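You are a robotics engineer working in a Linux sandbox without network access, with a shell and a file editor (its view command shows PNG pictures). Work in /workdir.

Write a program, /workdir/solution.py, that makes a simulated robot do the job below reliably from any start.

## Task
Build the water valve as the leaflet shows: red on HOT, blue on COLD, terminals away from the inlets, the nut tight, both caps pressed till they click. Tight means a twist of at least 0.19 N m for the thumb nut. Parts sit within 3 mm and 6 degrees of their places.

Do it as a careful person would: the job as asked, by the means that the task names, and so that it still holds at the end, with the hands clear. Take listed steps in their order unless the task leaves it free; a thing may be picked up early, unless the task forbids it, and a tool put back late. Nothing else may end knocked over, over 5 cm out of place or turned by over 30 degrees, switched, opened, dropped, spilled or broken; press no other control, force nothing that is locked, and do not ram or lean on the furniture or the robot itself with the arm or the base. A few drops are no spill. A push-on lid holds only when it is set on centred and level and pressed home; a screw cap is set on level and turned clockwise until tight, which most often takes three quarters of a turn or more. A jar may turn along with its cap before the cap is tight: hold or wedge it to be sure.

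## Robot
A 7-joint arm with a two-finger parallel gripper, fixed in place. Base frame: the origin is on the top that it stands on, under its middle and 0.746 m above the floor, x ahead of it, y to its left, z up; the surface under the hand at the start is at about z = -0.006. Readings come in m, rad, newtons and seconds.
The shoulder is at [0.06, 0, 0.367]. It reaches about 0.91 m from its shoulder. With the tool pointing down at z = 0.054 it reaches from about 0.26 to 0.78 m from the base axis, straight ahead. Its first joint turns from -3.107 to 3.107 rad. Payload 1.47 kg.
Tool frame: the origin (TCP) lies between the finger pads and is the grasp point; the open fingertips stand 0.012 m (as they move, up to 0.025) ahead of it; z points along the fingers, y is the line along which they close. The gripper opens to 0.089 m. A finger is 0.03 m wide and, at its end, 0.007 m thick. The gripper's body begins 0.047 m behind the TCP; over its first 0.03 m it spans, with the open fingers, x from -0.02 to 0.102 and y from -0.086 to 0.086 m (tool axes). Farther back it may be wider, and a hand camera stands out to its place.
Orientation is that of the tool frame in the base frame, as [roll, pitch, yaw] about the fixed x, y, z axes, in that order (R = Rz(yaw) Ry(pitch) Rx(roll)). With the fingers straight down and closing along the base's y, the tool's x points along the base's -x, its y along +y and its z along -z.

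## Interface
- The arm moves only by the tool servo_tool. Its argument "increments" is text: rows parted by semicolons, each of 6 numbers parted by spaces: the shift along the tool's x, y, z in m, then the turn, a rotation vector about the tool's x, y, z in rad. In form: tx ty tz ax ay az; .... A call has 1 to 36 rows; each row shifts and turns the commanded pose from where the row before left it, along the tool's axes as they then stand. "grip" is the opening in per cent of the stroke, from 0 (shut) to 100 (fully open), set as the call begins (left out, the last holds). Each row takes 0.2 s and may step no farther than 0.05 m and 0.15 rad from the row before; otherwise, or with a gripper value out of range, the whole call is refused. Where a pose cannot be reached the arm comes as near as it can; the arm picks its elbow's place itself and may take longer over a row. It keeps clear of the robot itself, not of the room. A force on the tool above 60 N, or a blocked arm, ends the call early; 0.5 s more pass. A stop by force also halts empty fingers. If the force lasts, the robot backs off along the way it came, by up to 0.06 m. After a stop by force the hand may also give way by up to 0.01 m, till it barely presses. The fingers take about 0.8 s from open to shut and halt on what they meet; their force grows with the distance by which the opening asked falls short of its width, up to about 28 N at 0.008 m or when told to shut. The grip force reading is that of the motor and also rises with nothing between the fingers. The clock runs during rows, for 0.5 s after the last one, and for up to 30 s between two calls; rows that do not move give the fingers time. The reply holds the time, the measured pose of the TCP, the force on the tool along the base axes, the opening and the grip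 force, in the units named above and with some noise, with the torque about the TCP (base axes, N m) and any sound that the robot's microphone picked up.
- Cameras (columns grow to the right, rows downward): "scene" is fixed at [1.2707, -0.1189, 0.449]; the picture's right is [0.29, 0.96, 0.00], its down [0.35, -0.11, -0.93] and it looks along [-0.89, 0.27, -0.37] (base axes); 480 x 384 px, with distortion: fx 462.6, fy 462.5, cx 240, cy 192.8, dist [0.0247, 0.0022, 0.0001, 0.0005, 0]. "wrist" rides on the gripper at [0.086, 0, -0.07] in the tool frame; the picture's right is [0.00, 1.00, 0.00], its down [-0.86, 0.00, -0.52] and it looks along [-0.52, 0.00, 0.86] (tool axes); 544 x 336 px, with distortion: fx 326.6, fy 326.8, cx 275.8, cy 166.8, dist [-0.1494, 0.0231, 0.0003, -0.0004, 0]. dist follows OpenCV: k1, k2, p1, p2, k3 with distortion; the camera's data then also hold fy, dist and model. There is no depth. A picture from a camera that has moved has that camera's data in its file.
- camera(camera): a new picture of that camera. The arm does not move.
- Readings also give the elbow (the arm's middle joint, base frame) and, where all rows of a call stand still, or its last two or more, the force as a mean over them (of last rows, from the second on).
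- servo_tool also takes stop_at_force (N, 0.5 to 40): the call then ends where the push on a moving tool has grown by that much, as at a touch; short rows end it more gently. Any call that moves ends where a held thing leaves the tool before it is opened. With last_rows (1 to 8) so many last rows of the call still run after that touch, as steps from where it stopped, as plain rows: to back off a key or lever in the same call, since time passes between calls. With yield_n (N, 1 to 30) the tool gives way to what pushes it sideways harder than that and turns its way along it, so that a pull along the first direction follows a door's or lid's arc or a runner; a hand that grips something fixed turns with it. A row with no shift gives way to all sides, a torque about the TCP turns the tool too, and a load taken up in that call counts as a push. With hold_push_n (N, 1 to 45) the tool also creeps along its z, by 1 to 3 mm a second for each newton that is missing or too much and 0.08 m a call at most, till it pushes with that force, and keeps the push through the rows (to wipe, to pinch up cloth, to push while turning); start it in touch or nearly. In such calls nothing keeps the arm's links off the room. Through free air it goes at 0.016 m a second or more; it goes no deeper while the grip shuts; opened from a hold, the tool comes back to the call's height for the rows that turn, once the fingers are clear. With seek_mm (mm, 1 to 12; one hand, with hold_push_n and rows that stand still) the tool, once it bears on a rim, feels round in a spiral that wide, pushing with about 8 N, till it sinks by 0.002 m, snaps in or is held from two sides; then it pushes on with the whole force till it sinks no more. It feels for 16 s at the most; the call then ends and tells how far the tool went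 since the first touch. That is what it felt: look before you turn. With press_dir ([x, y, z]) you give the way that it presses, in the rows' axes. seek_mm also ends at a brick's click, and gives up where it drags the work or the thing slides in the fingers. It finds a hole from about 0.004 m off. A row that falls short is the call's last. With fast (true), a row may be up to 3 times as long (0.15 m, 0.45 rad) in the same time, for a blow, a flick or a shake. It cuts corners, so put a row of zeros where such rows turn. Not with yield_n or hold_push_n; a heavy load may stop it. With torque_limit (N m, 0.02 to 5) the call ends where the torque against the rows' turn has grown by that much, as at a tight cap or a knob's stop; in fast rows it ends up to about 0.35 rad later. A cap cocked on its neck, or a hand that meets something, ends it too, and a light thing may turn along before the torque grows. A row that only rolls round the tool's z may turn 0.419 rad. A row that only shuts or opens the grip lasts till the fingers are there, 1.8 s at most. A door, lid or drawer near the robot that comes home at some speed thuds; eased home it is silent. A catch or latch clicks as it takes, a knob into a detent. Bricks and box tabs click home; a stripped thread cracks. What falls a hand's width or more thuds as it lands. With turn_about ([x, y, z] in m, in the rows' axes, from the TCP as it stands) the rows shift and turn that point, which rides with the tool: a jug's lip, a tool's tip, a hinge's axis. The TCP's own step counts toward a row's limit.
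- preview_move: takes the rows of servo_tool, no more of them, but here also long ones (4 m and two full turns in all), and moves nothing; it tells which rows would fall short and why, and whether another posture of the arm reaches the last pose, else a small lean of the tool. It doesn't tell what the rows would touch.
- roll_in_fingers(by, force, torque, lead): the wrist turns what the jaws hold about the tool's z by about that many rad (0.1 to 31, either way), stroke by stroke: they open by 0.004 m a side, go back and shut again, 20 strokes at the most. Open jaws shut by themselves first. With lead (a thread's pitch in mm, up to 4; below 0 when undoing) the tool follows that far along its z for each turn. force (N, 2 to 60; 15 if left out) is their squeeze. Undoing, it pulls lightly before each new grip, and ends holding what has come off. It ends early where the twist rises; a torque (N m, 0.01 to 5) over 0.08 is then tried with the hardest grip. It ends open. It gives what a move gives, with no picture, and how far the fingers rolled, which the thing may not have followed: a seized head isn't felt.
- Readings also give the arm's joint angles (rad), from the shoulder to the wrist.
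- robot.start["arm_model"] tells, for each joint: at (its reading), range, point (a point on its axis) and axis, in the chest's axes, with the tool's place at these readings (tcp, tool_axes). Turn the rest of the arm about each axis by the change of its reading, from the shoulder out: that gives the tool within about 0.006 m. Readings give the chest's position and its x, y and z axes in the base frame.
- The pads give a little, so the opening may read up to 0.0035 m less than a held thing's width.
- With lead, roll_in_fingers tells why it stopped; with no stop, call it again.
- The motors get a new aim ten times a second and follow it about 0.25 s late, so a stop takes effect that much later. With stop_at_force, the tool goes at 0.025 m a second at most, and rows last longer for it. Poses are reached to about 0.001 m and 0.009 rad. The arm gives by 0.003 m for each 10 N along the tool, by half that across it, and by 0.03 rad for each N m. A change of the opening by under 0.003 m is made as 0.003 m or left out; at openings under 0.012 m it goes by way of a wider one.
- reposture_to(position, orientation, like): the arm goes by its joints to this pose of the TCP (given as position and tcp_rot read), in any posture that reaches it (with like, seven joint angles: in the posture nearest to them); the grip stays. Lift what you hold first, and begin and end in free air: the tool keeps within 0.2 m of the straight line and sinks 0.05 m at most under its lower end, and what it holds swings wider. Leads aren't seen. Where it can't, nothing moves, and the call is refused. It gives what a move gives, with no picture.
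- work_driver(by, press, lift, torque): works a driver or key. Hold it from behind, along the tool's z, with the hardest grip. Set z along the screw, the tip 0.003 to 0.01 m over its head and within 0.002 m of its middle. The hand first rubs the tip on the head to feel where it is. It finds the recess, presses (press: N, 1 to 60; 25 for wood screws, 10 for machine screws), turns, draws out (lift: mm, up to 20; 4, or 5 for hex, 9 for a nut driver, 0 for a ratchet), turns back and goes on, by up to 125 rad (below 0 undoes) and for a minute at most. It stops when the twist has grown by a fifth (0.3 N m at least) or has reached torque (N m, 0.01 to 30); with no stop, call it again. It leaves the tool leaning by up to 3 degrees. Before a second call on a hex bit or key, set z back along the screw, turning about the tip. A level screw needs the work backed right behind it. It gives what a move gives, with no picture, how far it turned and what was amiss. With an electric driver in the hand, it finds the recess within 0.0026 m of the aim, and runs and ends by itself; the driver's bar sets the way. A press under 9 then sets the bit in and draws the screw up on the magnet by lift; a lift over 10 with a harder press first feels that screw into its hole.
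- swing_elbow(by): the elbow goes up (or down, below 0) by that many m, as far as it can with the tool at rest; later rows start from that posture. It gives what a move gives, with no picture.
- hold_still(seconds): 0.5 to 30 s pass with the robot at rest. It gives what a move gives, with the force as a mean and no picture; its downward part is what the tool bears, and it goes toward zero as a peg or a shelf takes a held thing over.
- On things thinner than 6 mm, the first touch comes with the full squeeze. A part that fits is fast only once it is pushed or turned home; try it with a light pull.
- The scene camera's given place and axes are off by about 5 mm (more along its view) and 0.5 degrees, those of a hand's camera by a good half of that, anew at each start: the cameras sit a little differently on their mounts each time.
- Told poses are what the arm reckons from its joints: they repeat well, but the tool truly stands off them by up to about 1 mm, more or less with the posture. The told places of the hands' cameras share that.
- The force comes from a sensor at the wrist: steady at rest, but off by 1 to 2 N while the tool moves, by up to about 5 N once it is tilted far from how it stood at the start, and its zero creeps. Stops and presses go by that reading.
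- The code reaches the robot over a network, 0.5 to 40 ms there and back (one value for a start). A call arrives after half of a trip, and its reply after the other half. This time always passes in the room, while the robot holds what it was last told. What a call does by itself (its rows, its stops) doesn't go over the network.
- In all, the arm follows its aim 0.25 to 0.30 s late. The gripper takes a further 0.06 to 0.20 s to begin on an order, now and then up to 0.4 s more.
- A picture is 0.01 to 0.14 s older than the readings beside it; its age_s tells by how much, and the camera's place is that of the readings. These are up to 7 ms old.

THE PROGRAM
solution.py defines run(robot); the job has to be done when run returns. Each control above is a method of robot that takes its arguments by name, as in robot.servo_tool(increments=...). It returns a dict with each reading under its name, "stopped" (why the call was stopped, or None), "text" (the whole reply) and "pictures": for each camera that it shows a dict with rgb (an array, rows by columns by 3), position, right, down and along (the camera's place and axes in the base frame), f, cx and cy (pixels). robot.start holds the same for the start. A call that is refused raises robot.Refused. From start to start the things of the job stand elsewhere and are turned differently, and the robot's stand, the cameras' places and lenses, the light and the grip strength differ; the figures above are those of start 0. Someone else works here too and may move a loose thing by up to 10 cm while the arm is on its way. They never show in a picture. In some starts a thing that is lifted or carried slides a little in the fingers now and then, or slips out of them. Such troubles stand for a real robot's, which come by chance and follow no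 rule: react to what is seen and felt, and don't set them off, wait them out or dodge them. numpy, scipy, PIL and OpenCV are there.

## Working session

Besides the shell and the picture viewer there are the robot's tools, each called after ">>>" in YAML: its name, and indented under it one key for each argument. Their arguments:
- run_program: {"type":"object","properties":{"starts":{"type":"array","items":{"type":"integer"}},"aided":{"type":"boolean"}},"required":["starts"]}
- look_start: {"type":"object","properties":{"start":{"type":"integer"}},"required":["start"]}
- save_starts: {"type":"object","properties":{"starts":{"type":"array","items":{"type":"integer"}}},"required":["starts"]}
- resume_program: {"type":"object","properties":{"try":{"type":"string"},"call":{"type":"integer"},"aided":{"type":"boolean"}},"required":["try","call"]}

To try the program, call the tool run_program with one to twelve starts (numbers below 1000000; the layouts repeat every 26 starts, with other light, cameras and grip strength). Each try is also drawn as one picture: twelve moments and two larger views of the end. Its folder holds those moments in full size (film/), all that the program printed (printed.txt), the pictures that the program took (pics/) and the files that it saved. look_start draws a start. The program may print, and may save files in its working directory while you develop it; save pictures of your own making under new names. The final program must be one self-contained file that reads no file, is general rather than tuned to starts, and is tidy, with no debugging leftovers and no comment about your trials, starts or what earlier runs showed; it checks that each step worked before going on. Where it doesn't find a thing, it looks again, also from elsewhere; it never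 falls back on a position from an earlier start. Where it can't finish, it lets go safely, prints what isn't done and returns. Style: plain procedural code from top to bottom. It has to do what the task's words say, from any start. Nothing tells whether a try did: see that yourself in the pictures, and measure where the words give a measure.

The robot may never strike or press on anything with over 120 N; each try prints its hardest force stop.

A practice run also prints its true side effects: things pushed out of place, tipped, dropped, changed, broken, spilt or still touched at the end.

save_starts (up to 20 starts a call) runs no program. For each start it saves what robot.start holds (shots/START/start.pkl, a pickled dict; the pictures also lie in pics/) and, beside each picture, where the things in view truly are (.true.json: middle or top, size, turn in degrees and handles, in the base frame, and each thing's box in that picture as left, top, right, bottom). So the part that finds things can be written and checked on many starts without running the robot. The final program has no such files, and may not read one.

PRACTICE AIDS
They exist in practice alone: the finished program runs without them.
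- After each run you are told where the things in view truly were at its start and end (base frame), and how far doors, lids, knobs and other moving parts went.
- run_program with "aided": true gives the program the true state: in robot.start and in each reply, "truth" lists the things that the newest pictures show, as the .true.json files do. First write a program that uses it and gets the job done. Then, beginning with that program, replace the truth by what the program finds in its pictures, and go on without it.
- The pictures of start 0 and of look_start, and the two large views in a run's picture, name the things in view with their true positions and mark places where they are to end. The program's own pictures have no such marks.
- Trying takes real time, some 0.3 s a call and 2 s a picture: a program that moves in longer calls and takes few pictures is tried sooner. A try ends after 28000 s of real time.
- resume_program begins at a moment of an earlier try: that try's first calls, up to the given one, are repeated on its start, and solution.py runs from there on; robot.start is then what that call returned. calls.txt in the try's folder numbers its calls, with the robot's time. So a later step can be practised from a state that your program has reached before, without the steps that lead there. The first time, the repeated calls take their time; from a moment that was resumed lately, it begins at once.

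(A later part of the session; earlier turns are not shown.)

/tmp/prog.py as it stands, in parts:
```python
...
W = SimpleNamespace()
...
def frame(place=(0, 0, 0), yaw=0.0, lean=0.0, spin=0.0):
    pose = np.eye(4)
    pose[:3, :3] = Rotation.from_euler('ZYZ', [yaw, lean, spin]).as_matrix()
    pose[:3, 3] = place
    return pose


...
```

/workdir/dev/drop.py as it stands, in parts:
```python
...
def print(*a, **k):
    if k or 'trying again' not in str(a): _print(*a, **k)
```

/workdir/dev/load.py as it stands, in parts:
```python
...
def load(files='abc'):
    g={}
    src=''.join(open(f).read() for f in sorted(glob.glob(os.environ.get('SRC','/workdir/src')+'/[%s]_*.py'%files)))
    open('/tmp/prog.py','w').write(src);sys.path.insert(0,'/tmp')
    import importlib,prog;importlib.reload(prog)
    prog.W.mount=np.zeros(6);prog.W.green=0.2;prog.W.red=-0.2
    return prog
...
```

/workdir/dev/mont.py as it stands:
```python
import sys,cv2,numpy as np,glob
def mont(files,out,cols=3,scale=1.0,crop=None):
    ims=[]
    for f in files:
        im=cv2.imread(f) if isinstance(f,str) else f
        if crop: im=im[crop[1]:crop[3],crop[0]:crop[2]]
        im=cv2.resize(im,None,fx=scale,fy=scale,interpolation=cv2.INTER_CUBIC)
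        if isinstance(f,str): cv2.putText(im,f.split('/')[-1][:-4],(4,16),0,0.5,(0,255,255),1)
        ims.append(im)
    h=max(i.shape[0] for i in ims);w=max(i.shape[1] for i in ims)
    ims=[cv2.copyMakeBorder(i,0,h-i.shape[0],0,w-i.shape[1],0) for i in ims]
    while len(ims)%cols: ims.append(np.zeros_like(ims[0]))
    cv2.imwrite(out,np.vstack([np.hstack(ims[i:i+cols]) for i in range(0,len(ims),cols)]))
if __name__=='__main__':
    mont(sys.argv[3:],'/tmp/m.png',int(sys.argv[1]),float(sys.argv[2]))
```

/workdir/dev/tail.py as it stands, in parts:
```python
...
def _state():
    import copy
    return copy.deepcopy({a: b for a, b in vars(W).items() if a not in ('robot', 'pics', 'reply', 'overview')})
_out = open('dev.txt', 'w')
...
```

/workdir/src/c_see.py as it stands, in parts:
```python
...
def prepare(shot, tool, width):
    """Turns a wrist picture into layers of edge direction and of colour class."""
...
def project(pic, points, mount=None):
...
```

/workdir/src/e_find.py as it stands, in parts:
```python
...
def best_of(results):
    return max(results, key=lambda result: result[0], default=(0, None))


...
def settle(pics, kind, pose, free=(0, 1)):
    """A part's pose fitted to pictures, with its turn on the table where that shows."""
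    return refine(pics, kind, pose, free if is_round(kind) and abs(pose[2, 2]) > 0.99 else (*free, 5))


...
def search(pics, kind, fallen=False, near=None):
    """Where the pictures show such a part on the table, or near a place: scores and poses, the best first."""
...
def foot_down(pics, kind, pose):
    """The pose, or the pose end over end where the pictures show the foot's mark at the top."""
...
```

```bash
cd /workdir; cat src/f_pick.py src/g_fit.py src/z_run.py
```

```text
# ---------------------------------------------------------------- taking parts

def known_things(skip=None):
    """Kinds and poses of the valve and of the parts that are surely there."""
    return [('valve', W.valve)] + W.fitted + [(part.kind, part.pose) for part in W.loose
                                              if part is not skip and part.lead > 0 and part.score > 0.45]


def surroundings(skip=None):
    return np.vstack([skin(kind, pose) for kind, pose in known_things(skip)])


def clutter(pics, place):
    """Points near a place where the pictures show something that isn't known."""
    points = grid(np.arange(-120, 121, 4), np.arange(-120, 121, 4), (4, 12, 20, 30)) + (*place[:2], W.table)
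    free, taken = room(points) < 15, np.zeros(len(points), bool)
    for pic in pics:
        pixels = project(pic, points)
        bare = layer_at(pic, TABLE, pixels) > 0.3
        free |= bare & shown(pic, pixels)
        taken |= ~bare & shown(without(pic, known_things()), pixels)
    return points[taken & ~free]


def hand_gaps(tool, width, opening, points):
    """How far each point is from the gripper."""
    near = local(tool, points)
    near[:, 1] = abs(near[:, 1])
    return np.min([box_gap(box, near) for box in hand_boxes(width, opening)], axis=0)


def crowding(tool, width, opening, points):
    """The cost of a tool pose: it grows as things come near, and is infinite where it can't be taken."""
    corners = np.vstack([grid(box[:2], (-box[3], box[3]), box[5:]) for box in hand_boxes(width, opening)[:5]])
    corners = apply(tool, np.vstack([corners, hand_points()]))
    height = corners[:, 2] - W.table
    if not posture(tool)[1] or height[:4].min() < 0 or height[4:].min() < 3:
        return np.inf
    least = min(hand_gaps(tool, width, opening, points).min(initial=99), room(corners).min() / 2)
    return 0.4 * max(6 - least, 0) + 4 * max(1 - least, 0) + (0.2 + 2 * abs(tilt_of(tool))) * abs(polar(tool)[3])


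def cheapest(choices):
    return min(choices, key=lambda choice: choice[0])


def placement(kind, seat, grip):
    """The cost and the tool pose of the best way to seat a part that is held with that grip."""
    if kind == 'yoke plate':
        return cheapest((abs(polar(tool)[3]) / 5, tool) for tool in (seat @ frame(yaw=yaw) @ grip for yaw in (0, PI)))
    yaws = np.array([0.35, -0.35, PI / 2, -PI / 2, PI - 0.35, PI + 0.35]) - yaw_of(grip) if is_round(kind) else [0]
    width, points = PARTS[kind].width, np.vstack([skin(*thing) for thing in [('valve', W.valve)] + W.fitted])
    points = points[points[:, 2] > seat[2, 3] + PARTS[kind].tip + 4]
    return cheapest((crowding(tool, width, width + 5, points), tool) for tool in (seat @ frame(yaw=yaw) @ grip for yaw in yaws))


def upright_grasps(part):
    """Ways to take a standing part: a first cost, the pose of the fingertips, and the tilt at which
    the part must be set down to be taken anew, or None where it can be fitted as it is held."""
    spec, foot = PARTS[part.kind], part.pose[:3, 3]
    if part.kind == 'yoke plate':
        on_rest = foot[2] > W.table + 6
        for turn, tilt, offset in grid((0, PI), TILTS, (-38.5, 38.5) if on_rest else (0, -38.5, 38.5, -50, 50)):
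            place = apply(part.pose, (offset, 0, 0))
            place[2] = max(foot[2] + spec.tip, W.table + 0.1 + 15 * abs(np.sin(tilt)))
            yield 3 * abs(tilt) + 0.08 * abs(offset), hand(place, yaw_of(part.pose) + turn, tilt), None
        return
    for turn, tilt, offset in grid(np.arange(36) * PI / 18, TILTS, (0, -5, 5, -9, 9)):
        dip = 15 * abs(np.sin(tilt)) + offset * np.sin(tilt)
        tips = hand(foot + max(spec.tip, spec.shoulder + 2 + dip) * UP, yaw_of(part.pose) + turn, tilt) @ frame((offset, 0, 0))
        if tilt == 0 and not (offset and part.kind == 'thumb nut'):
            yield 0.1 * abs(offset), tips, None
        yield 7 + 3 * abs(tilt) + 0.1 * abs(offset), tips, tilt


def fallen_grasps(part):
    """The same for a part that lies on another face. A change of tilt stands it up, or lays it down
    when it is upside down; where there is no room for that, it is first moved to a free place."""
    axis, floor = part.pose[:3, 2], max(skin(part.kind, part.pose)[:, 2].min(), W.table)
    capsized = axis[2] < -0.9
    heights = height_of(part.kind) * np.array([0.5, 0.3, 0.7, 0.12, 0.88])
    ups = [hand((0, 0, 0), 0, tilt)[2, :3] for tilt in TILTS]
    for turn, tilt, height, offset in grid(np.arange(24), TILTS, heights, (0, -7, 7, -11, 11, -13, 13)):
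        in_line = turn % (2 if capsized else 12) == 0
        if not in_line and (height != heights[0] or abs(tilt) > 0.7):
            continue
        tips = hand(apply(part.pose, height * UP), np.arctan2(axis[1], axis[0]) + turn * PI / 12, tilt) @ frame((offset, 0, 0))
        depth = min((tips[2, 3] - 15 * abs(np.sin(tilt)) - floor - 0.8) / np.cos(tilt), 10)
        if depth < 1:
            continue
        tips = tips @ frame((0, 0, depth))
        cost = 0.05 * abs(offset) + 0.05 * abs(height - heights[0])
        yield cost + 14 + 3 * abs(tilt), tips, tilt
        for new_tilt, up in zip(TILTS, ups) if in_line else ():
            lean = np.arccos(np.clip(up @ (axis @ tips[:3, :3]), -1, 1))
            lean = min(lean, PI - lean) if part.kind in REVERSIBLE else lean
            if lean < (1.9 if capsized else PARTS[part.kind].steady):
                yield cost + 6 * abs(lean - PI / 2 * capsized) + abs(tilt) + abs(new_tilt), tips, new_tilt


def bite(tips, own):
    """How wide a part is between the pads, where its middle lies across them, and how deep they hold it."""
    near = local(tips, own)
    inside = np.minimum(15 - abs(near[:, 0]), -near[:, 2])
    covered = inside >= min(-1.5, inside.max())
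    across, inside = near[covered, 1], inside[covered]
    low, high = across.min(), across.max()
    return high - low, (low + high) / 2, min(inside[across < low + 0.4].max(), inside[across > high - 0.4].max())


def choose_grasp(part, seat, pics):
    """The best way to take a part."""
    kind, own = part.kind, skin(part.kind, part.pose)
    points, unknown = surroundings(part), clutter(pics, part.pose[:3, 3])
    points = points[np.linalg.norm(points - part.pose[:3, 3], axis=1) < 70 + 6 * (points[:, 2] - W.table)]
    best, spot = SimpleNamespace(cost=60, tool=None), free_spot()
    for cost, tips, new_tilt in sorted((upright_grasps if upright(part.pose) else fallen_grasps)(part), key=lambda way: way[0]):
        if cost >= best.cost:
            break
        width, centre, depth = bite(tips, own)
        tool = tips @ frame((0, centre, -fingertip(width)))
        grip = between(part.pose, tool)
        cost += 0.3 * max(7 - depth, 0) + 9 * (depth < 1.8) + 20 * (upright(part.pose) and abs(width - PARTS[kind].width) > 1)
        cost += 3 * sum(apart(tool, miss) < 25 and np.linalg.norm((tool - miss)[:3, :3]) < 0.5 for miss in W.misses)
        if cost >= best.cost or not posture(tool)[1] or not can_reach(overhead(tool)):
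            continue
        if new_tilt is not None:
            cost += crowding(shifted(lowered(kind, grip, hand(spot, inward(spot), new_tilt)), -0.5 * UP), width, width, points[:0])
        if cost < best.cost:
            extra, opening = cheapest((crowding(tool, width, width + play, points) + price, width + play)
                                      for play, price in ((13, 0), (7, 0.8)))
            cost += extra + min(0.15 * (hand_gaps(tool, width, opening, unknown) < 3).sum(), 15)
        if cost < best.cost and new_tilt is None:
            cost += placement(kind, seat, grip)[0]
        if cost < best.cost:
            best = SimpleNamespace(cost=cost, tool=tool, width=width, opening=opening, new_tilt=new_tilt)
    if best.tool is None:
        W.misses.append(part.pose)
        raise Setback('the fingers can not get at it')
    print('grasp', round(best.cost, 1), 'polar', polar(best.tool), 'grip', between(best.tool, part.pose)[:3, 3], 'yaw', round(yaw_of(between(part.pose, best.tool)), 2), np.array([best.width, best.opening]), best.new_tilt, len(unknown))  #D
    return best


def still_there(part):
    """Takes a picture and checks that the part stands where it was measured."""
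    pic = picture()
    score = likeness(pic, part.kind, part.pose)
    print('  there', round(float(score), 2))  #D
    if score < 0.2:
        raise Setback('it is no longer where it was seen')
    return pic


def take(part, grasp, pics):
    """Grips a part, measures where it sits in the fingers, and lifts it."""
    kind, tool = part.kind, grasp.tool
    top = hull(kind, part.pose)[:, 2].max() - W.table
    ready = drawn_back(tool, top + 42 + 15 * abs(np.sin(tilt_of(tool))))
    W.misses.append(tool)
    travel(ready)
    slide(drawn_back(ready, 100), opening=grasp.opening, pause=2)
    stopped = slide(ready, step=5, stop_at_force=5)
    pics = pics + [still_there(part)]
    stopped = stopped or slide(tool @ frame((0, 0, -4)), step=4, stop_at_force=4) or slide(tool, step=1, stop_at_force=2.5)
    if W.tool[2, 3] > tool[2, 3] + 3:
        raise Setback('the fingers did not get down to it')
    if stopped:
        slide(shifted(W.aim, 0.6 * UP))
    pose = settle(pics + [still_there(part)], kind, part.pose, (0, 1, 2))
    set_fingers(0)
    width = W.width
    if not (grasp.width - 4 if upright(part.pose) else 4) < width < grasp.width + (2 if upright(part.pose) else 6):
        set_fingers(max(grasp.opening, width + 8))
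        raise Setback(f'the fingers shut to {width:.0f} mm')
    centre = bite(W.tool @ frame((0, 0, fingertip(width))), skin(kind, pose))[1]
    gripped = shifted(pose, -centre * W.tool[:3, 1])
    if not is_round(kind) and upright(pose):
        gripped = settle([picture()], kind, gripped)
    print('  held', between(W.tool, part.pose)[:3, 3], between(W.tool, pose)[:3, 3], between(W.tool, gripped)[:3, 3], np.round([yaw_of(between(part.pose, p)) for p in (pose, gripped)], 3), round(W.width, 1))  #D
    W.misses.pop()
    W.loose = [other for other in W.loose if other is not part]
    W.held = SimpleNamespace(kind=kind, width=width, grip=between(gripped, W.tool))
    lift = max(height for height in (8, 20, 40, 60) if height == 8 or posture(shifted(W.aim, height * UP))[1])
    if slide(shifted(W.aim, lift * UP), step=5, stop_at_force=8):
        let_go()
        lose(kind)
        raise Setback('it is caught')


def lowered(kind, grip, tool):
    """The tool pose at which the held part just touches the table."""
    return shifted(tool, (W.table - skin(kind, tool @ np.linalg.inv(grip))[:, 2].min()) * UP)


def free_spot():
    """A bare place on the table, in easy reach and as far from everything as can be."""
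    cells = grid(np.arange(100, 900, 5), np.arange(-500, 600, 5), (W.table,))
    bare = np.zeros(len(cells), bool)
    for pic in W.overview:
        pixels = project(pic, cells)
        bare = np.where(shown(pic, pixels), layer_at(pic, TABLE, pixels) > 0.3, bare)
    bare = cv2.morphologyEx(np.uint8(bare).reshape(160, 220), cv2.MORPH_CLOSE, np.ones((2, 2)))
    space = 5 * cv2.distanceTransform(bare, cv2.DIST_L2, 3).ravel()
    for part in W.loose:
        space = np.minimum(space, np.linalg.norm((cells - part.pose[:3, 3])[:, :2], axis=1) - 15)
    near = local(W.valve, cells)
    space = np.min([space, room(cells) - 40, gap('valve', near) - 40, 60 - near[:, 1]], axis=0)
    return cells[np.argmax(np.minimum(space, 120) - 0.3 * abs(np.linalg.norm((cells - SHOULDER)[:, :2], axis=1) - STAGE))]


def let_go(play=7):
    width, W.held = W.width, None
    set_fingers(width + play)


def set_down(tilt):
    """Sets the held part on a free place, turned so that it is easy to take again."""
    held = W.held
    spot = free_spot()
    points, ways = surroundings(), []
    for turn in np.arange(-6, 7) * PI / 12:
        tool = lowered(held.kind, held.grip, hand(spot, inward(spot) + turn, tilt))
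        pose = tool @ np.linalg.inv(held.grip)
        askew = 0 if abs(pose[2, 2]) > 0.8 else abs(np.sin(np.arctan2(pose[1, 2], pose[0, 2]) - inward(spot)))
        ways.append((crowding(tool, held.width, held.width + 14, points) + askew, tool))
    tool = cheapest(ways)[1]
    print('set down', spot.round(), polar(tool))  #D
    travel(shifted(tool, 70 * UP))
    slide(shifted(tool, 60 * UP))
    slide(shifted(tool, 10 * UP), step=5, stop_at_force=4) or slide(shifted(tool, -4 * UP), step=1, stop_at_force=2.5)
    pose = W.tool @ np.linalg.inv(held.grip)
    slide(shifted(W.aim, 0.3 * UP))
    expect(held.kind, pose)
    let_go(16)
    slide(W.aim @ frame((0, 0, -45)), step=12)


def fetch(kind, seat):
    """Ends with a part of that kind held so that it can be fitted."""
    for _ in range(7):
        part, pics = locate(kind)
        grasp = choose_grasp(part, seat, pics)
        if grasp.new_tilt is not None:
            W.overview = W.overview[-20:] + [picture_from(view_down(free_spot(), 300))]
        take(part, grasp, pics)
        if grasp.new_tilt is None:
            return
        set_down(grasp.new_tilt)
    raise Trouble('it could not be stood up')


# ---------------------------------------------------------------- fitting parts

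def press(force, rows=3, **options):
    """Pushes straight down with that force."""
    servo([np.zeros(6)] * rows, hold_push_n=force, press_dir=(-W.aim[2, :3]).tolist(), **options)


def line_up(seat):
    """Carries the held part to just above its place; gives the tool pose at which it is home."""
    held, spec = W.held, PARTS[W.held.kind]
    home = placement(held.kind, seat, held.grip)[1]
    above = shifted(home, (spec.entry - spec.seat + 14) * UP)
    travel(above)
    slide(above, step=20, pause=1)
    pic = picture()
    carried = W.tool @ np.linalg.inv(held.grip)
    valve = refine([without(pic, W.fitted + [(held.kind, carried)])], 'valve', W.valve, (0, 1, 2))
    error = valve[:3, 3] - W.valve[:3, 3] + W.aim[:3, 3] - W.tool[:3, 3]
    print('  line up', polar(home), 'valve', valve[:3, 3] - W.valve[:3, 3], 'servo', W.aim[:3, 3] - W.tool[:3, 3], 'sag', np.array([likeness(pic, held.kind, shifted(carried, -sag * UP), 1) for sag in range(-1, 7)]))  #D
    return shifted(home, np.clip(error, -2.5, 2.5))


def lower_in(home):
    """Lowers the held part until it bears, feeling for the hole where it bears too soon."""
    kind, spec = W.held.kind, PARTS[W.held.kind]
    depth = spec.entry - spec.seat
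    enough = {'yoke plate': 12, 'thumb nut': 9, 'red cap': 9, 'blue cap': 9}.get(kind, 1.5)
    spots = np.vstack([np.zeros((1, 6)), circle(0, 0, 0, 0.6, 6), circle(0, 0, 0, 1.2, 12)])[:, :3]
    for spot in spots if kind == 'yoke plate' else spots[:1]:
        slide(shifted(home, spot + (depth + 7) * UP), step=5, stop_at_force=3)
        slide(shifted(home, spot - 3 * UP), step=2, stop_at_force=3)
        print('  in', W.tool[:3, 3] - home[:3, 3], W.reply['contact_force'], W.reply.get('heard'))  #D
        if W.tool[2, 3] - home[2, 3] < enough:
            return
        if kind == 'yoke plate':
            slide(shifted(W.aim, 3 * UP))
    if kind != 'yoke plate':
        press(8, seek_mm=2.5)
        print('  seek', W.tool[:3, 3] - home[:3, 3], W.reply['contact_force'], W.reply['stopped'], W.reply.get('heard'))  #D
    if W.tool[2, 3] - home[2, 3] > enough + 5:
        raise Setback('it did not go in')


def tighten():
    """Turns the thumb nut down until the twist is there."""
    for _ in range(7):
        W.held = None
        reply = note(W.robot.roll_in_fingers(by=31, force=25, torque=0.26, lead=1.0))
        print('  roll', local(W.valve, W.tool[:3, 3]), reply['fingers rolled'], reply['stopped'], reply.get('heard'), reply['joint angles'])  #D
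        if 'torque' in (reply['stopped'] or ''):
            return
    raise Trouble('it did not get tight')


def touch_top(kind, seat):
    """Sets the fingertips on a fitted part; gives the tool pose at which they touch it when it is home."""
    opening = 0 if is_round(kind) else 18
    top = hand(apply(seat, (height_of(kind) + fingertip(opening)) * UP), yaw_of(W.aim))
    slide(shifted(W.aim, (top[2, 3] + 24 - W.aim[2, 3]) * UP), step=10)
    slide(shifted(top, 20 * UP), step=10, opening=opening, pause=3)
    slide(shifted(top, -6 * UP), step=1.5, stop_at_force=2.5)
    return top


def click_home():
    """Presses on a cap, harder and harder, until it clicks."""
    for force in (20, 32, 45, 45):
        if 'snap' not in W.heard:
            press(force, rows=10)
            print('  press', W.reply['contact_force'], W.reply['stopped'], W.heard)  #D
    if 'snap' not in W.heard:
        raise Trouble('it did not click')


def fit(kind, seat):
    """Puts the held part in its place, lets go and feels that it sits there."""
    home = line_up(seat)
    W.heard = ''
    lower_in(home)
    if kind == 'thumb nut':
        tighten()
    else:
        let_go(5)
    top = touch_top(kind, seat)
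    print('  top', W.tool[:3, 3] - top[:3, 3])  #D
    if W.tool[2, 3] > top[2, 3] + 2.5:
        press(8, seek_mm=2)
        print('  rub', W.tool[:3, 3] - top[:3, 3], W.reply['stopped'])  #D
    rise = W.tool[2, 3] - top[2, 3]
    if not -4 < rise < 2.5:
        lose(kind)
        raise Setback('it does not sit in its place')
    if kind.endswith('cap'):
        click_home()
    slide(shifted(top, 20 * UP), step=5)
    W.fitted.append((kind, seat))


def recover():
    """Gets the hand clear and empty after a setback."""
    slide(drawn_back(W.aim @ frame((0, 0, -20)), 100), step=12)
    if W.held:
        set_down(tilt_of(W.aim))


def do_step(kind, seat):
    for attempt in range(10):
        try:
            if attempt:
                recover()
            fetch(kind, seat)
            return fit(kind, seat)
        except Setback as why:
            print(f'{kind}: {why}; trying again')
            print('SETBACK', why)  #D
    raise Trouble('it went wrong too often')


def look_round():
    """Finds the valve, the leaflet and the loose parts."""
    first = find_valve()
    W.overview = survey(335) + [first]
    find_leaflet(W.overview)
    pics = W.overview + measure_valve()
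    find_leaflet(pics)
    travel(W.aim)
    take_stock(pics)


def run(robot):
    vars(W).update(robot=robot, mount=np.zeros(6), table=-6.0, green=0.2, red=-0.2, leaflet=None,
                   heard='', held=None, misses=[], loose=[], fitted=[], astray=set())
    note(robot.start)
    try:
        slide(shifted(W.aim, max(390 - W.aim[2, 3], 0) * UP), opening=89)
        look_round()
        for kind, x, y in STEPS:
            do_step(kind, W.valve @ frame((x, y, PARTS[kind].seat)))
        print('The valve is built.')
    except (Trouble, Setback) as why:
        print(f'Stopped: {why}. Not fitted:', ', '.join(kind for kind, _, _ in STEPS[len(W.fitted):]))
    for _ in range(3):
        with suppress(Setback):
            recover()
            slide(overhead(W.aim))
            return
```

```bash
cd /workdir; for d in runs/017_*; do echo == $d; ls $d | tr '\n' ' '; echo; tail -3 $d/printed.txt; tail -2 $d/calls.txt | cut -c1-150; tail -3 $d/dev.txt | cut -c1-200; done; df -h /workdir | tail -1
```

```text
== runs/017_start28
calls.txt dev.txt film film.png pics printed.txt solution.py 
138 203.6 s servo_tool
139 205.1 s servo_tool
#131 locate plunger [295. 140.] 0.71 [295.   140.     1.     0.74   0.74]
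#131 grasp 0.5 polar [268.76   3.68  32.49  -0.01   0.  ] grip [ 5.    0.   41.14] yaw -2.62 [ 8. 21.] None 3
#137   there 0.73
== runs/017_start29
calls.txt dev.txt film film.png pics printed.txt solution.py 
101 149.1 s servo_tool
102 149.2 s camera
#79   held [ 4.85  0.07 34.17] [ 4.81  0.27 33.71] [ 4.81  0.04 33.71] [-0. -0.] 12.2
#85 DROP diaphragm over
#86 SETBACK it slipped out of the fingers
== runs/017_start30
calls.txt dev.txt film film.png pics printed.txt solution.py 
210 308.5 s servo_tool
211 308.5 s camera
#202   there 0.63
#205   there 0.62
#206   held [-4.81  0.1  40.41] [-4.76  0.03 40.16] [-4.76  0.04 40.16] [-0. -0.] 8.0
== runs/017_start31
calls.txt dev.txt film film.png pics printed.txt solution.py 
169 257.6 s servo_tool
170 264.1 s reposture_to
#153   top [ 0.55 -0.17 -0.4 ]
#154 DONE plunger
#163 locate plunger [ 761. -214.] 0.78 [ 760.   -215.      1.      0.78    0.78]
== runs/017_start32
calls.txt dev.txt film film.png pics printed.txt solution.py 
547 835.4 s servo_tool
548 835.4 s camera
#542   patch [-30.  30.  36.] 0.19
#542 on valve thumb nut 0.3 [  0.     0.91   0.42 -64.62  22.56  18.95]
#542   ends 0.0
== runs/017_start33
calls.txt dev.txt film film.png pics printed.txt solution.py 
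287 451.7 s servo_tool
288 451.8 s camera
#268 grasp 34.3 polar [419.94   3.39  38.73   1.04  -0.15] grip [61.3   0.   19.63] yaw 1.14 [13.15 20.15] -0.15 0
#275   there 0.6
#276 SETBACK the fingers did not get down to it
== runs/017_start34
calls.txt dev.txt film film.png pics printed.txt solution.py 
83 118.0 s servo_tool
84 118.0 s camera
#75   there 0.86
#78   there 0.73
#79   held [-5.14  0.14 33.53] [-5.06 -0.01 33.08] [-5.06 -0.01 33.08] [-0. -0.] 12.8
== runs/017_start35
calls.txt dev.txt film film.png pics printed.txt solution.py 
105 147.5 s reposture_to
106 149.1 s servo_tool
#90 DONE diaphragm
#99 locate diaphragm [223.  14.] 0.75 [223.    14.     1.     0.77   0.31]
#99 grasp 8.0 polar [172.47   3.22  33.72  -0.08   0.3 ] grip [ 2.79 -0.   33.81] yaw 3.14 [13.2 26.2] 0.3 14
/dev/vda        252G  3.5G   78G   5% /
```

```bash
cd /workdir; sed -i "s/('robot', 'pics', 'reply', 'overview')/('robot', 'pics', 'reply', 'overview', 'bare_valve')/" dev/tail.py; cat dev/build.py; cat dev/load.py; cat dev/pm.py; grep -v -E "there|held|line up|  in |  top" runs/017_start32/dev.txt | cut -c1-170
```

```text
import sys,glob,re
src=''.join(open(f).read() for f in sorted(glob.glob('/workdir/src/[a-z]_*.py')))
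if 'final' in sys.argv:
    src=''.join(l for l in src.splitlines(True) if not l.rstrip().endswith('#D'))
else:
    src=''.join((l.replace('print(','dprint(',1) if l.rstrip().endswith('#D') else l) for l in src.splitlines(True))
    for f in sys.argv[1:]: src+='\n'+open(f).read()
    src+=open('/workdir/dev/tail.py').read()
compile(src,'s','exec');open('/workdir/solution.py','w').write(src);print(len(src.splitlines()),'lines')
import os,sys,glob,pickle,time,numpy as np,cv2
def load(files='abc'):
    g={}
    src=''.join(open(f).read() for f in sorted(glob.glob(os.environ.get('SRC','/workdir/src')+'/[%s]_*.py'%files)))
    open('/tmp/prog.py','w').write(src);sys.path.insert(0,'/tmp')
    import importlib,prog;importlib.reload(prog)
    prog.W.mount=np.zeros(6);prog.W.green=0.2;prog.W.red=-0.2
    return prog
def topic(P,r,m):
    T=np.eye(4);T[:3,:3]=P.Rotation.from_euler('xyz',m['tcp_rot']).as_matrix();T[:3,3]=np.array(m['position'])*1000
    p=P.prepare(r['pictures']['wrist'],T,m['width']*1000);p.rgb=r['pictures']['wrist']['rgb'];p.truth=r.get('truth');p.T=T;return p
def draw(P,pic,items,scale=1.5):
    im=cv2.resize(pic.rgb[...,::-1].copy(),None,fx=scale,fy=scale,interpolation=cv2.INTER_CUBIC)
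    for kind,pose,label in items:
        _,px,_,w=P.edges_in(pic,kind,pose,2)
        for q in px[w>0]:
            if abs(q).max()<3000: cv2.circle(im,tuple(np.round((q+.5)*scale-.5).astype(int).tolist()),0 if scale<2.5 else 1,(255,0,255),-1)
        if label and abs(px).max()<3000: cv2.putText(im,label,tuple((px.min(0)*scale).astype(int).tolist()),0,0.4,(0,255,255),1)
    return im
def loadrun(P,name,upto=10**9,only=None):
    d=glob.glob('/workdir/runs/'+name)[0];L,st=pickle.load(open(d+'/log.pkl','rb'))
    files=sorted(glob.glob(d+'/pics/*_wrist.png'),key=lambda f:int(f.split('/')[-1].split('_')[0]))
    files=files[len(files)-sum(1 for l in L if l[1]=='camera'):];pics=[];m=None;i=0;truth=[]
    vars(P.W).update(st)
    for n,name,k,q,stk,s in L:
        if n>upto: break
        for t in q.get('truth') or []:
            if not any(t['name']==o['name'] and np.linalg.norm(np.subtract(t['centre'],o['centre']))<0.005 for o in truth): truth.append(t)
        if name=='camera':
            if only is None or only(n,stk):
                shot=dict(q['shot'],rgb=cv2.imread(files[i])[...,::-1]);p=topic(P,{'pictures':{'wrist':shot},'truth':q.get('truth')},m);p.n=n;p.stk=stk;p.state=s;pics.append(p)
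            i+=1
        elif 'position' in q: m=q
    P.W.pics=pics
    return pics,truth
NAMES={'valve diaphragm':'diaphragm','valve plunger':'plunger','red dust cap':'red cap','blue dust cap':'blue cap'}
def tpos(t):
    c=np.array(t['centre'][:2])*1000;a=np.radians(t['yaw'])
    return c+7.5*np.array([np.sin(a),-np.cos(a)]) if 'sol' in t['name'] else c
np.set_printoptions(suppress=True,linewidth=220,precision=2)
import pickle,sys,cv2,numpy as np,glob,functools
from mont import mont
@functools.cache
def files(r):
    d='/workdir/runs/'+r;L,st=pickle.load(open(d+'/log.pkl','rb'))
    fs=sorted(glob.glob(d+'/pics/*_wrist.png'),key=lambda f:int(f.split('/')[-1].split('_')[0]));ns=[l[0] for l in L if l[1]=='camera']
    return dict(zip(ns,fs[len(fs)-len(ns):]))
if __name__=='__main__':
  ims=[]
  for a in sys.argv[3:]:
    r,n=a.split(':');F=files(r.replace('/','_start'));n=max(k for k in F if k<=int(n))
    im=cv2.imread(F[n]);im=(255*(im/255.)**0.75).astype(np.uint8);cv2.putText(im,a,(4,20),0,0.7,(0,255,255),2);ims.append(im)
  mont(ims,'/tmp/m.png',int(sys.argv[1]),float(sys.argv[2]))
#4 valve 0.64
#28 leaflet 0.9 [-60. 145.] -0.02
#59 measured [ 427.3 -118.9   -3.7] -0.889 mount [ 0.3  2.1 -4.6 -2.4 -1.1 -0.2] rise 5.3 [0.56, 0.75, 0.62, 0.74, 0.59, 0.7, 0.65, 0.62, 0.51]
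#59 leaflet 0.93 [-60. 150.] -0.05
#69 locate diaphragm [ 320. -188.] 0.84 [ 320.   -187.      1.      0.88    0.34]
#69 grasp 0.6 polar [315.88   2.52  30.7   -0.08   0.  ] grip [ 5.   -0.   33.29] yaw 2.44 [13.15 26.15] None 1
#91 DONE diaphragm
#100 locate diaphragm [361. 129.] 0.8 [361.   129.     1.     0.86   0.33]
#100 grasp 0.7 polar [329.98   3.56  31.37   0.98   0.  ] grip [-5.   -0.   33.29] yaw -1.75 [13.15 26.15] None 244
#122 DONE diaphragm
#131 locate plunger [333. 194.] 0.76 [333.   193.     1.     0.79   0.79]
#131 grasp 0.6 polar [329.51   3.76  38.35   0.08   0.  ] grip [ 5.    0.   41.14] yaw -2.44 [ 7.97 20.97] None 54
#153 DONE plunger
#161 locate plunger [291. -20.] 0.76 [292.  -20.    1.    0.7   0.7]
#161 grasp 0.6 polar [238.67   3.06  39.01   0.08   0.  ] grip [-5.   -0.   41.14] yaw 3.14 [ 8. 21.] None 668
#182 DONE plunger
#191 locate guide tube [254. -43.] 0.83 None
#201 locate guide tube [184. -71.] 0.8 [185.   -71.     1.     0.79   0.32]
#201 grasp 7.9 polar [151.73   2.62  52.69  -0.01   0.3 ] grip [ 9.46  0.   55.37] yaw 2.62 [13.2 26.2] 0.3 1
#215 set down [ 325. -400.   -4.] [479.82   2.16  51.53   0.     0.3 ]
#234 locate guide tube [ 322. -395.] 1.0 [ 322.   -393.      1.      0.79    0.32]
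#234 grasp 0.1 polar [472.12   2.16  54.33  -0.06   0.  ] grip [-0.   0.  56.8] yaw 2.09 [13.2 26.2] None 105
#256 DONE guide tube
#265 locate guide tube [ 402. -254.] 0.76 [ 402.   -254.      1.      0.74    0.3 ]
#265 grasp 0.0 polar [425.81   2.5   55.18  -0.06   0.  ] grip [ 0.    0.   56.79] yaw 2.44 [13.15 26.15] None 0
#287 DONE guide tube
#296 locate red solenoid [ 538. -123.] 0.85 [ 538.   -123.      1.      0.8     0.23]
#313   round 6 0.85 [   0.      0.      1.    537.92 -123.38   -3.7 ]
#313   ends -0.53
#313 grasp 4.3 polar [503.06   2.89  32.03  -0.88   0.45] grip [-1.36  7.5  10.43] yaw -3.14 [47. 60.] -1 96
#326 set down [ 325. -400.   -4.] [479.82   2.16  22.52   0.    -1.  ]
#345 locate red solenoid [ 324. -412.] 1.0 [ 343.   -429.      0.      0.63    0.02]
#366   round 7 0.75 [  -0.55    0.84    0.    342.65 -429.66   12.37]
#366   ends 0.12
#366 grasp 2.4 polar [486.07   2.17  23.14  -0.01  -1.  ] grip [ 7.02  7.53 29.29] yaw 2.79 [46.94 59.94] 0.6 383
#379 set down [ 255. -310.   -4.] [366.23   2.13  24.02   0.     0.6 ]
#398 locate red solenoid [ 243. -305.] 1.0 [ 242.   -304.      1.      0.81    0.18]
#398 grasp 3.1 polar [352.84   2.09  35.36   1.37   0.  ] grip [ 9.   -0.   36.55] yaw -2.09 [32. 45.] None 597
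#421 DONE red solenoid
#430 locate blue solenoid [ 483. -428.] 0.69 [ 482.   -428.      1.      0.76    0.18]
#430 grasp 3.1 polar [593.17   2.36  33.95  -0.51   0.  ] grip [ 9.    0.   36.55] yaw -1.05 [32. 45.] None 0
#453 DONE blue solenoid
#462 locate yoke plate [ 617. -224.] 0.85 [ 616.   -224.      1.      0.86    0.26]
#462 grasp 3.5 polar [576.38   2.81  29.61  -0.95   0.  ] grip [38.5   0.   19.77] yaw 0.0 [26. 39.] None 69
#485 DONE yoke plate
#494 locate thumb nut [ 474. -269.] 0.93 [ 473.   -269.      1.      0.89    0.23]
#494 grasp 0.1 polar [492.97   2.56  27.75   0.05   0.  ] grip [-0.   -0.   30.82] yaw 2.62 [24.8 37.8] None 26
#512 DROP thumb nut above
#513 SETBACK it slipped out of the fingers
#542   patch [-33.  30.   9.] 0.41
#542   patch [-69.  27.  21.] 0.4
#542   patch [-30.  30.  36.] 0.19
#542 on valve thumb nut 0.3 [  0.     0.91   0.42 -64.62  22.56  18.95]
#542   ends 0.0
```

```bash
cd /workdir/dev; ls ../runs/017_start32/pics | sed -n '1,8p'; ls ../runs/017_start32/pics | wc -l; cat mont.py; cat > pm2.py <<'E'
import sys,cv2,numpy as np,glob
from mont import mont
def files(r):
    d='/workdir/runs/'+r
    ns=[int(l.split()[0]) for l in open(d+'/calls.txt') if l.split()[-1:]==['camera']]
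    fs=sorted(glob.glob(d+'/pics/*_wrist.png'),key=lambda f:int(f.split('/')[-1].split('_')[0]))
    return dict(zip(ns,fs[max(len(fs)-len(ns),0):]))
ims=[]
for a in sys.argv[3:]:
    r,n=a.split(':');F=files(r.replace('/','_start'));n=max(k for k in F if k<=int(n))
    im=cv2.imread(F[n]);im=(255*(im/255.)**0.75).astype(np.uint8);cv2.putText(im,r+':%d'%n,(4,20),0,0.7,(0,255,255),2);ims.append(im)
mont(ims,'/tmp/m.png',int(sys.argv[1]),float(sys.argv[2]))
E
python3 pm2.py 2 1.2 017/32:296 017/32:305 017/32:398 017/32:530
```

```text
000_scene.json
000_scene.png
000_wrist.json
000_wrist.png
005_wrist.json
005_wrist.png
008_wrist.json
008_wrist.png
220
import sys,cv2,numpy as np,glob
def mont(files,out,cols=3,scale=1.0,crop=None):
    ims=[]
    for f in files:
        im=cv2.imread(f) if isinstance(f,str) else f
        if crop: im=im[crop[1]:crop[3],crop[0]:crop[2]]
        im=cv2.resize(im,None,fx=scale,fy=scale,interpolation=cv2.INTER_CUBIC)
        if isinstance(f,str): cv2.putText(im,f.split('/')[-1][:-4],(4,16),0,0.5,(0,255,255),1)
        ims.append(im)
    h=max(i.shape[0] for i in ims);w=max(i.shape[1] for i in ims)
    ims=[cv2.copyMakeBorder(i,0,h-i.shape[0],0,w-i.shape[1],0) for i in ims]
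    while len(ims)%cols: ims.append(np.zeros_like(ims[0]))
    cv2.imwrite(out,np.vstack([np.hstack(ims[i:i+cols]) for i in range(0,len(ims),cols)]))
if __name__=='__main__':
    mont(sys.argv[3:],'/tmp/m.png',int(sys.argv[1]),float(sys.argv[2]))
```

View /tmp/m.png

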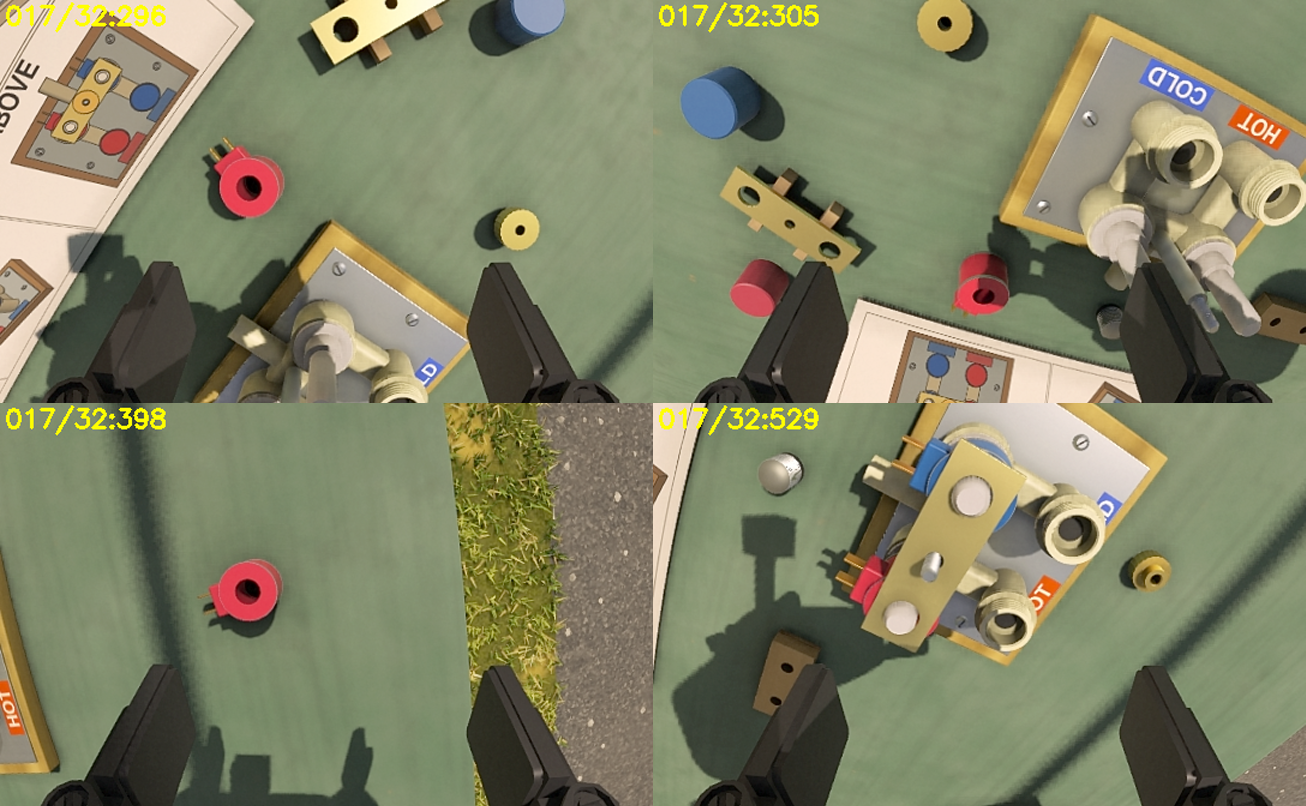

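```bash
cd /workdir/dev; cat > l2.py <<'E'
import json,glob,cv2,numpy as np
from load import *
def rawpics(P,run,lo,hi,width=89):
    d='/workdir/runs/'+run
    ns=[int(l.split()[0]) for l in open(d+'/calls.txt') if l.split()[-1:]==['camera']]
    fs=sorted(glob.glob(d+'/pics/*_wrist.png'),key=lambda f:int(f.split('/')[-1].split('_')[0]))[1:]
    out=[]
    for n,f in zip(ns,fs):
        if lo<=n<=hi:
            s=json.load(open(f[:-3]+'json'));s['rgb']=cv2.imread(f)[...,::-1]
            C=np.eye(4);C[:3,:3]=np.transpose([s['right'],s['down'],s['along']]);C[:3,3]=np.array(s['position'])*1000
            M=np.eye(4);M[:3,:3]=P.Rotation.from_matrix(np.transpose([[0,1,0],[-.856,0,-.517],[-.517,0,.856]])).as_matrix();M[:3,3]=(86,0,-70)
            p=P.prepare(s,C@np.linalg.inv(M),width);p.rgb=s['rgb'];p.n=n;out.append(p)
    return out
E
cat > t1.py <<'E'
from l2 import *
from mont import mont
P=load('abcdefg');W=P.W
W.mount=np.array([0.3,2.1,-4.6,-2.4,-1.1,-0.2]);W.table=-3.7;W.valve=P.frame((427.3,-118.9,-3.7),-0.889);W.fitted=[];W.leaflet=None
ims=[]
for lo,hi,pl in ((290,313,(538,-123.4,10)),(390,398,(242,-304,10))):
  pics=rawpics(P,'017_start32',lo,hi)
  s,pose=P.best_of(P.search(pics,'red solenoid',False,np.array(pl)))
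  print(s,P.settle(pics[:2],'red solenoid',pose,(0,1,2))[:3,3],P.settle(pics,'red solenoid',pose,(0,1,2))[:3,3])
  for p in pics:
    c=P.project(p,np.array(pl,float));P.foot_down([p],'red solenoid',P.settle(pics,'red solenoid',pose,(0,1,2)))
    ims.append(cv2.resize(cv2.getRectSubPix(p.rgb[...,::-1].copy(),(90,90),tuple(map(float,c))),None,fx=3.5,fy=3.5,interpolation=cv2.INTER_CUBIC))
mont(ims,'/tmp/m.png',4)
E
python3 t1.py
```

```text
0.8398868 [ 538.21 -123.42   -0.36] [ 537.82 -123.72   -2.79]
  ends -0.13
  ends -0.21
  ends -0.1
  ends -0.03
  ends -0.06
  ends -0.0
0.8087336 [ 242.61 -304.14   -1.19] [ 242.61 -304.14   -1.19]
  ends -0.17
  ends -0.17
```

View /tmp/m.png

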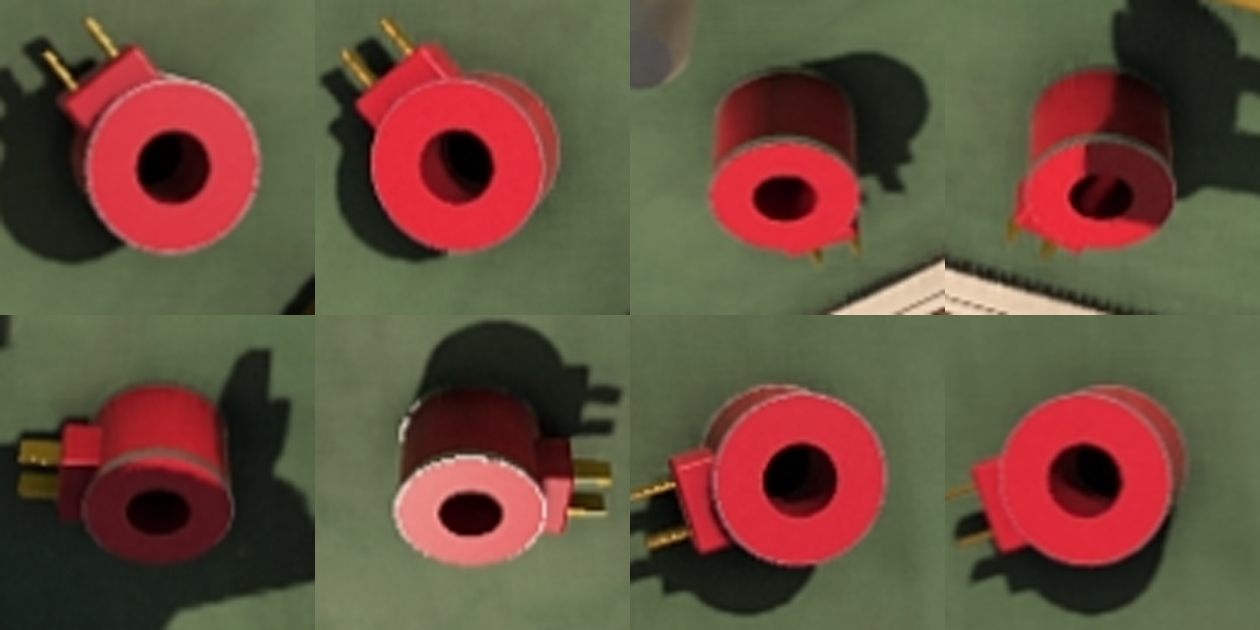

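```bash
cd /workdir/dev; cat fallen.py crops.py; ls /tmp/index.pkl; python3 fallen.py '01[456]_*' | tail -40
```

```text
# index of every (run, call, truth item) with tilt, and crops
from load import *
import json
P=load('abcdefg')
out=[]
for d in sorted(glob.glob('/workdir/runs/'+sys.argv[1])):
    L,st=pickle.load(open(d+'/log.pkl','rb'))
    files=sorted(glob.glob(d+'/pics/*_wrist.png'),key=lambda f:int(f.split('/')[-1].split('_')[0]))
    files=files[len(files)-sum(1 for l in L if l[1]=='camera'):];i=0
    P.W.mount=st['mount']
    for n,name,k,q,stk,s in L:
        if name!='camera': continue
        f=files[i];i+=1
        sh=q['shot'];told=P.frame(np.multiply(sh['position'],1000));told[:3,:3]=np.transpose([sh['right'],sh['down'],sh['along']])
        pic=P.SimpleNamespace(told=told,focal=np.array([sh['f'],sh['fy']]),centre=np.array([sh['cx'],sh['cy']]),dist=np.array(sh['dist']))
        for t in q.get('truth') or []:
            if 'centre' not in t: continue
            c=np.array(t['centre'])*1000;px=P.project(pic,c)
            out.append(dict(run=d.split('/')[-1],n=n,file=f,t=t,px=px,dist=np.linalg.norm(c-told[:3,3]),stk=stk,table=st['table']))
pickle.dump(out,open('/tmp/index.pkl','wb'));print(len(out))
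import pickle,sys,numpy as np,cv2
from mont import mont
I=pickle.load(open('/tmp/index.pkl','rb'));name=sys.argv[1];R=float(sys.argv[2]);per=int(sys.argv[3]) if len(sys.argv)>3 else 1
G={}
for e in I:
    t=e['t']
    if name in t['name'] and (t['tilt']>8 or 'up' in sys.argv) and 30<e['px'][0]<514 and 30<e['px'][1]<230:
        G.setdefault((e['run'],tuple(np.round(np.array(t['centre'])*100)),t['tilt']//5),[]).append(e)
ims=[]
for k,es in G.items():
    es.sort(key=lambda e:e['dist'])
    for e in es[:per]:
        im=cv2.imread(e['file']);r=R*326/e['dist'];M=np.array([[100/r,0,100-100/r*e['px'][0]],[0,100/r,100-100/r*e['px'][1]]])
        c=cv2.warpAffine(im,M,(200,200),flags=cv2.INTER_CUBIC)
        cv2.putText(c,'%s #%d t%d d%d'%(e['run'][1:3]+'/'+e['run'][9:],e['n'],e['t']['tilt'],e['dist']),(2,12),0,0.42,(0,255,255),1);
        cv2.putText(c,'z%.0f'%(e['t']['centre'][2]*1000-e['table']),(2,195),0,0.42,(0,255,255),1);ims.append(c)
print(len(ims));mont(ims[:42],'/tmp/m.png',7)
/tmp/index.pklTraceback (most recent call last):
  File "/workdir/dev/fallen.py", line 7, in <module>
    L,st=pickle.load(open(d+'/log.pkl','rb'))
                     ~~~~^^^^^^^^^^^^^^^^^^^
FileNotFoundError: [Errno 2] No such file or directory: '/workdir/runs/014_start0/log.pkl'
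```

```bash
cd /workdir/dev; python3 fallen.py '01[56]_*' | tail -4; python3 crops.py solenoid 30 3
```

```text
30090
49
```

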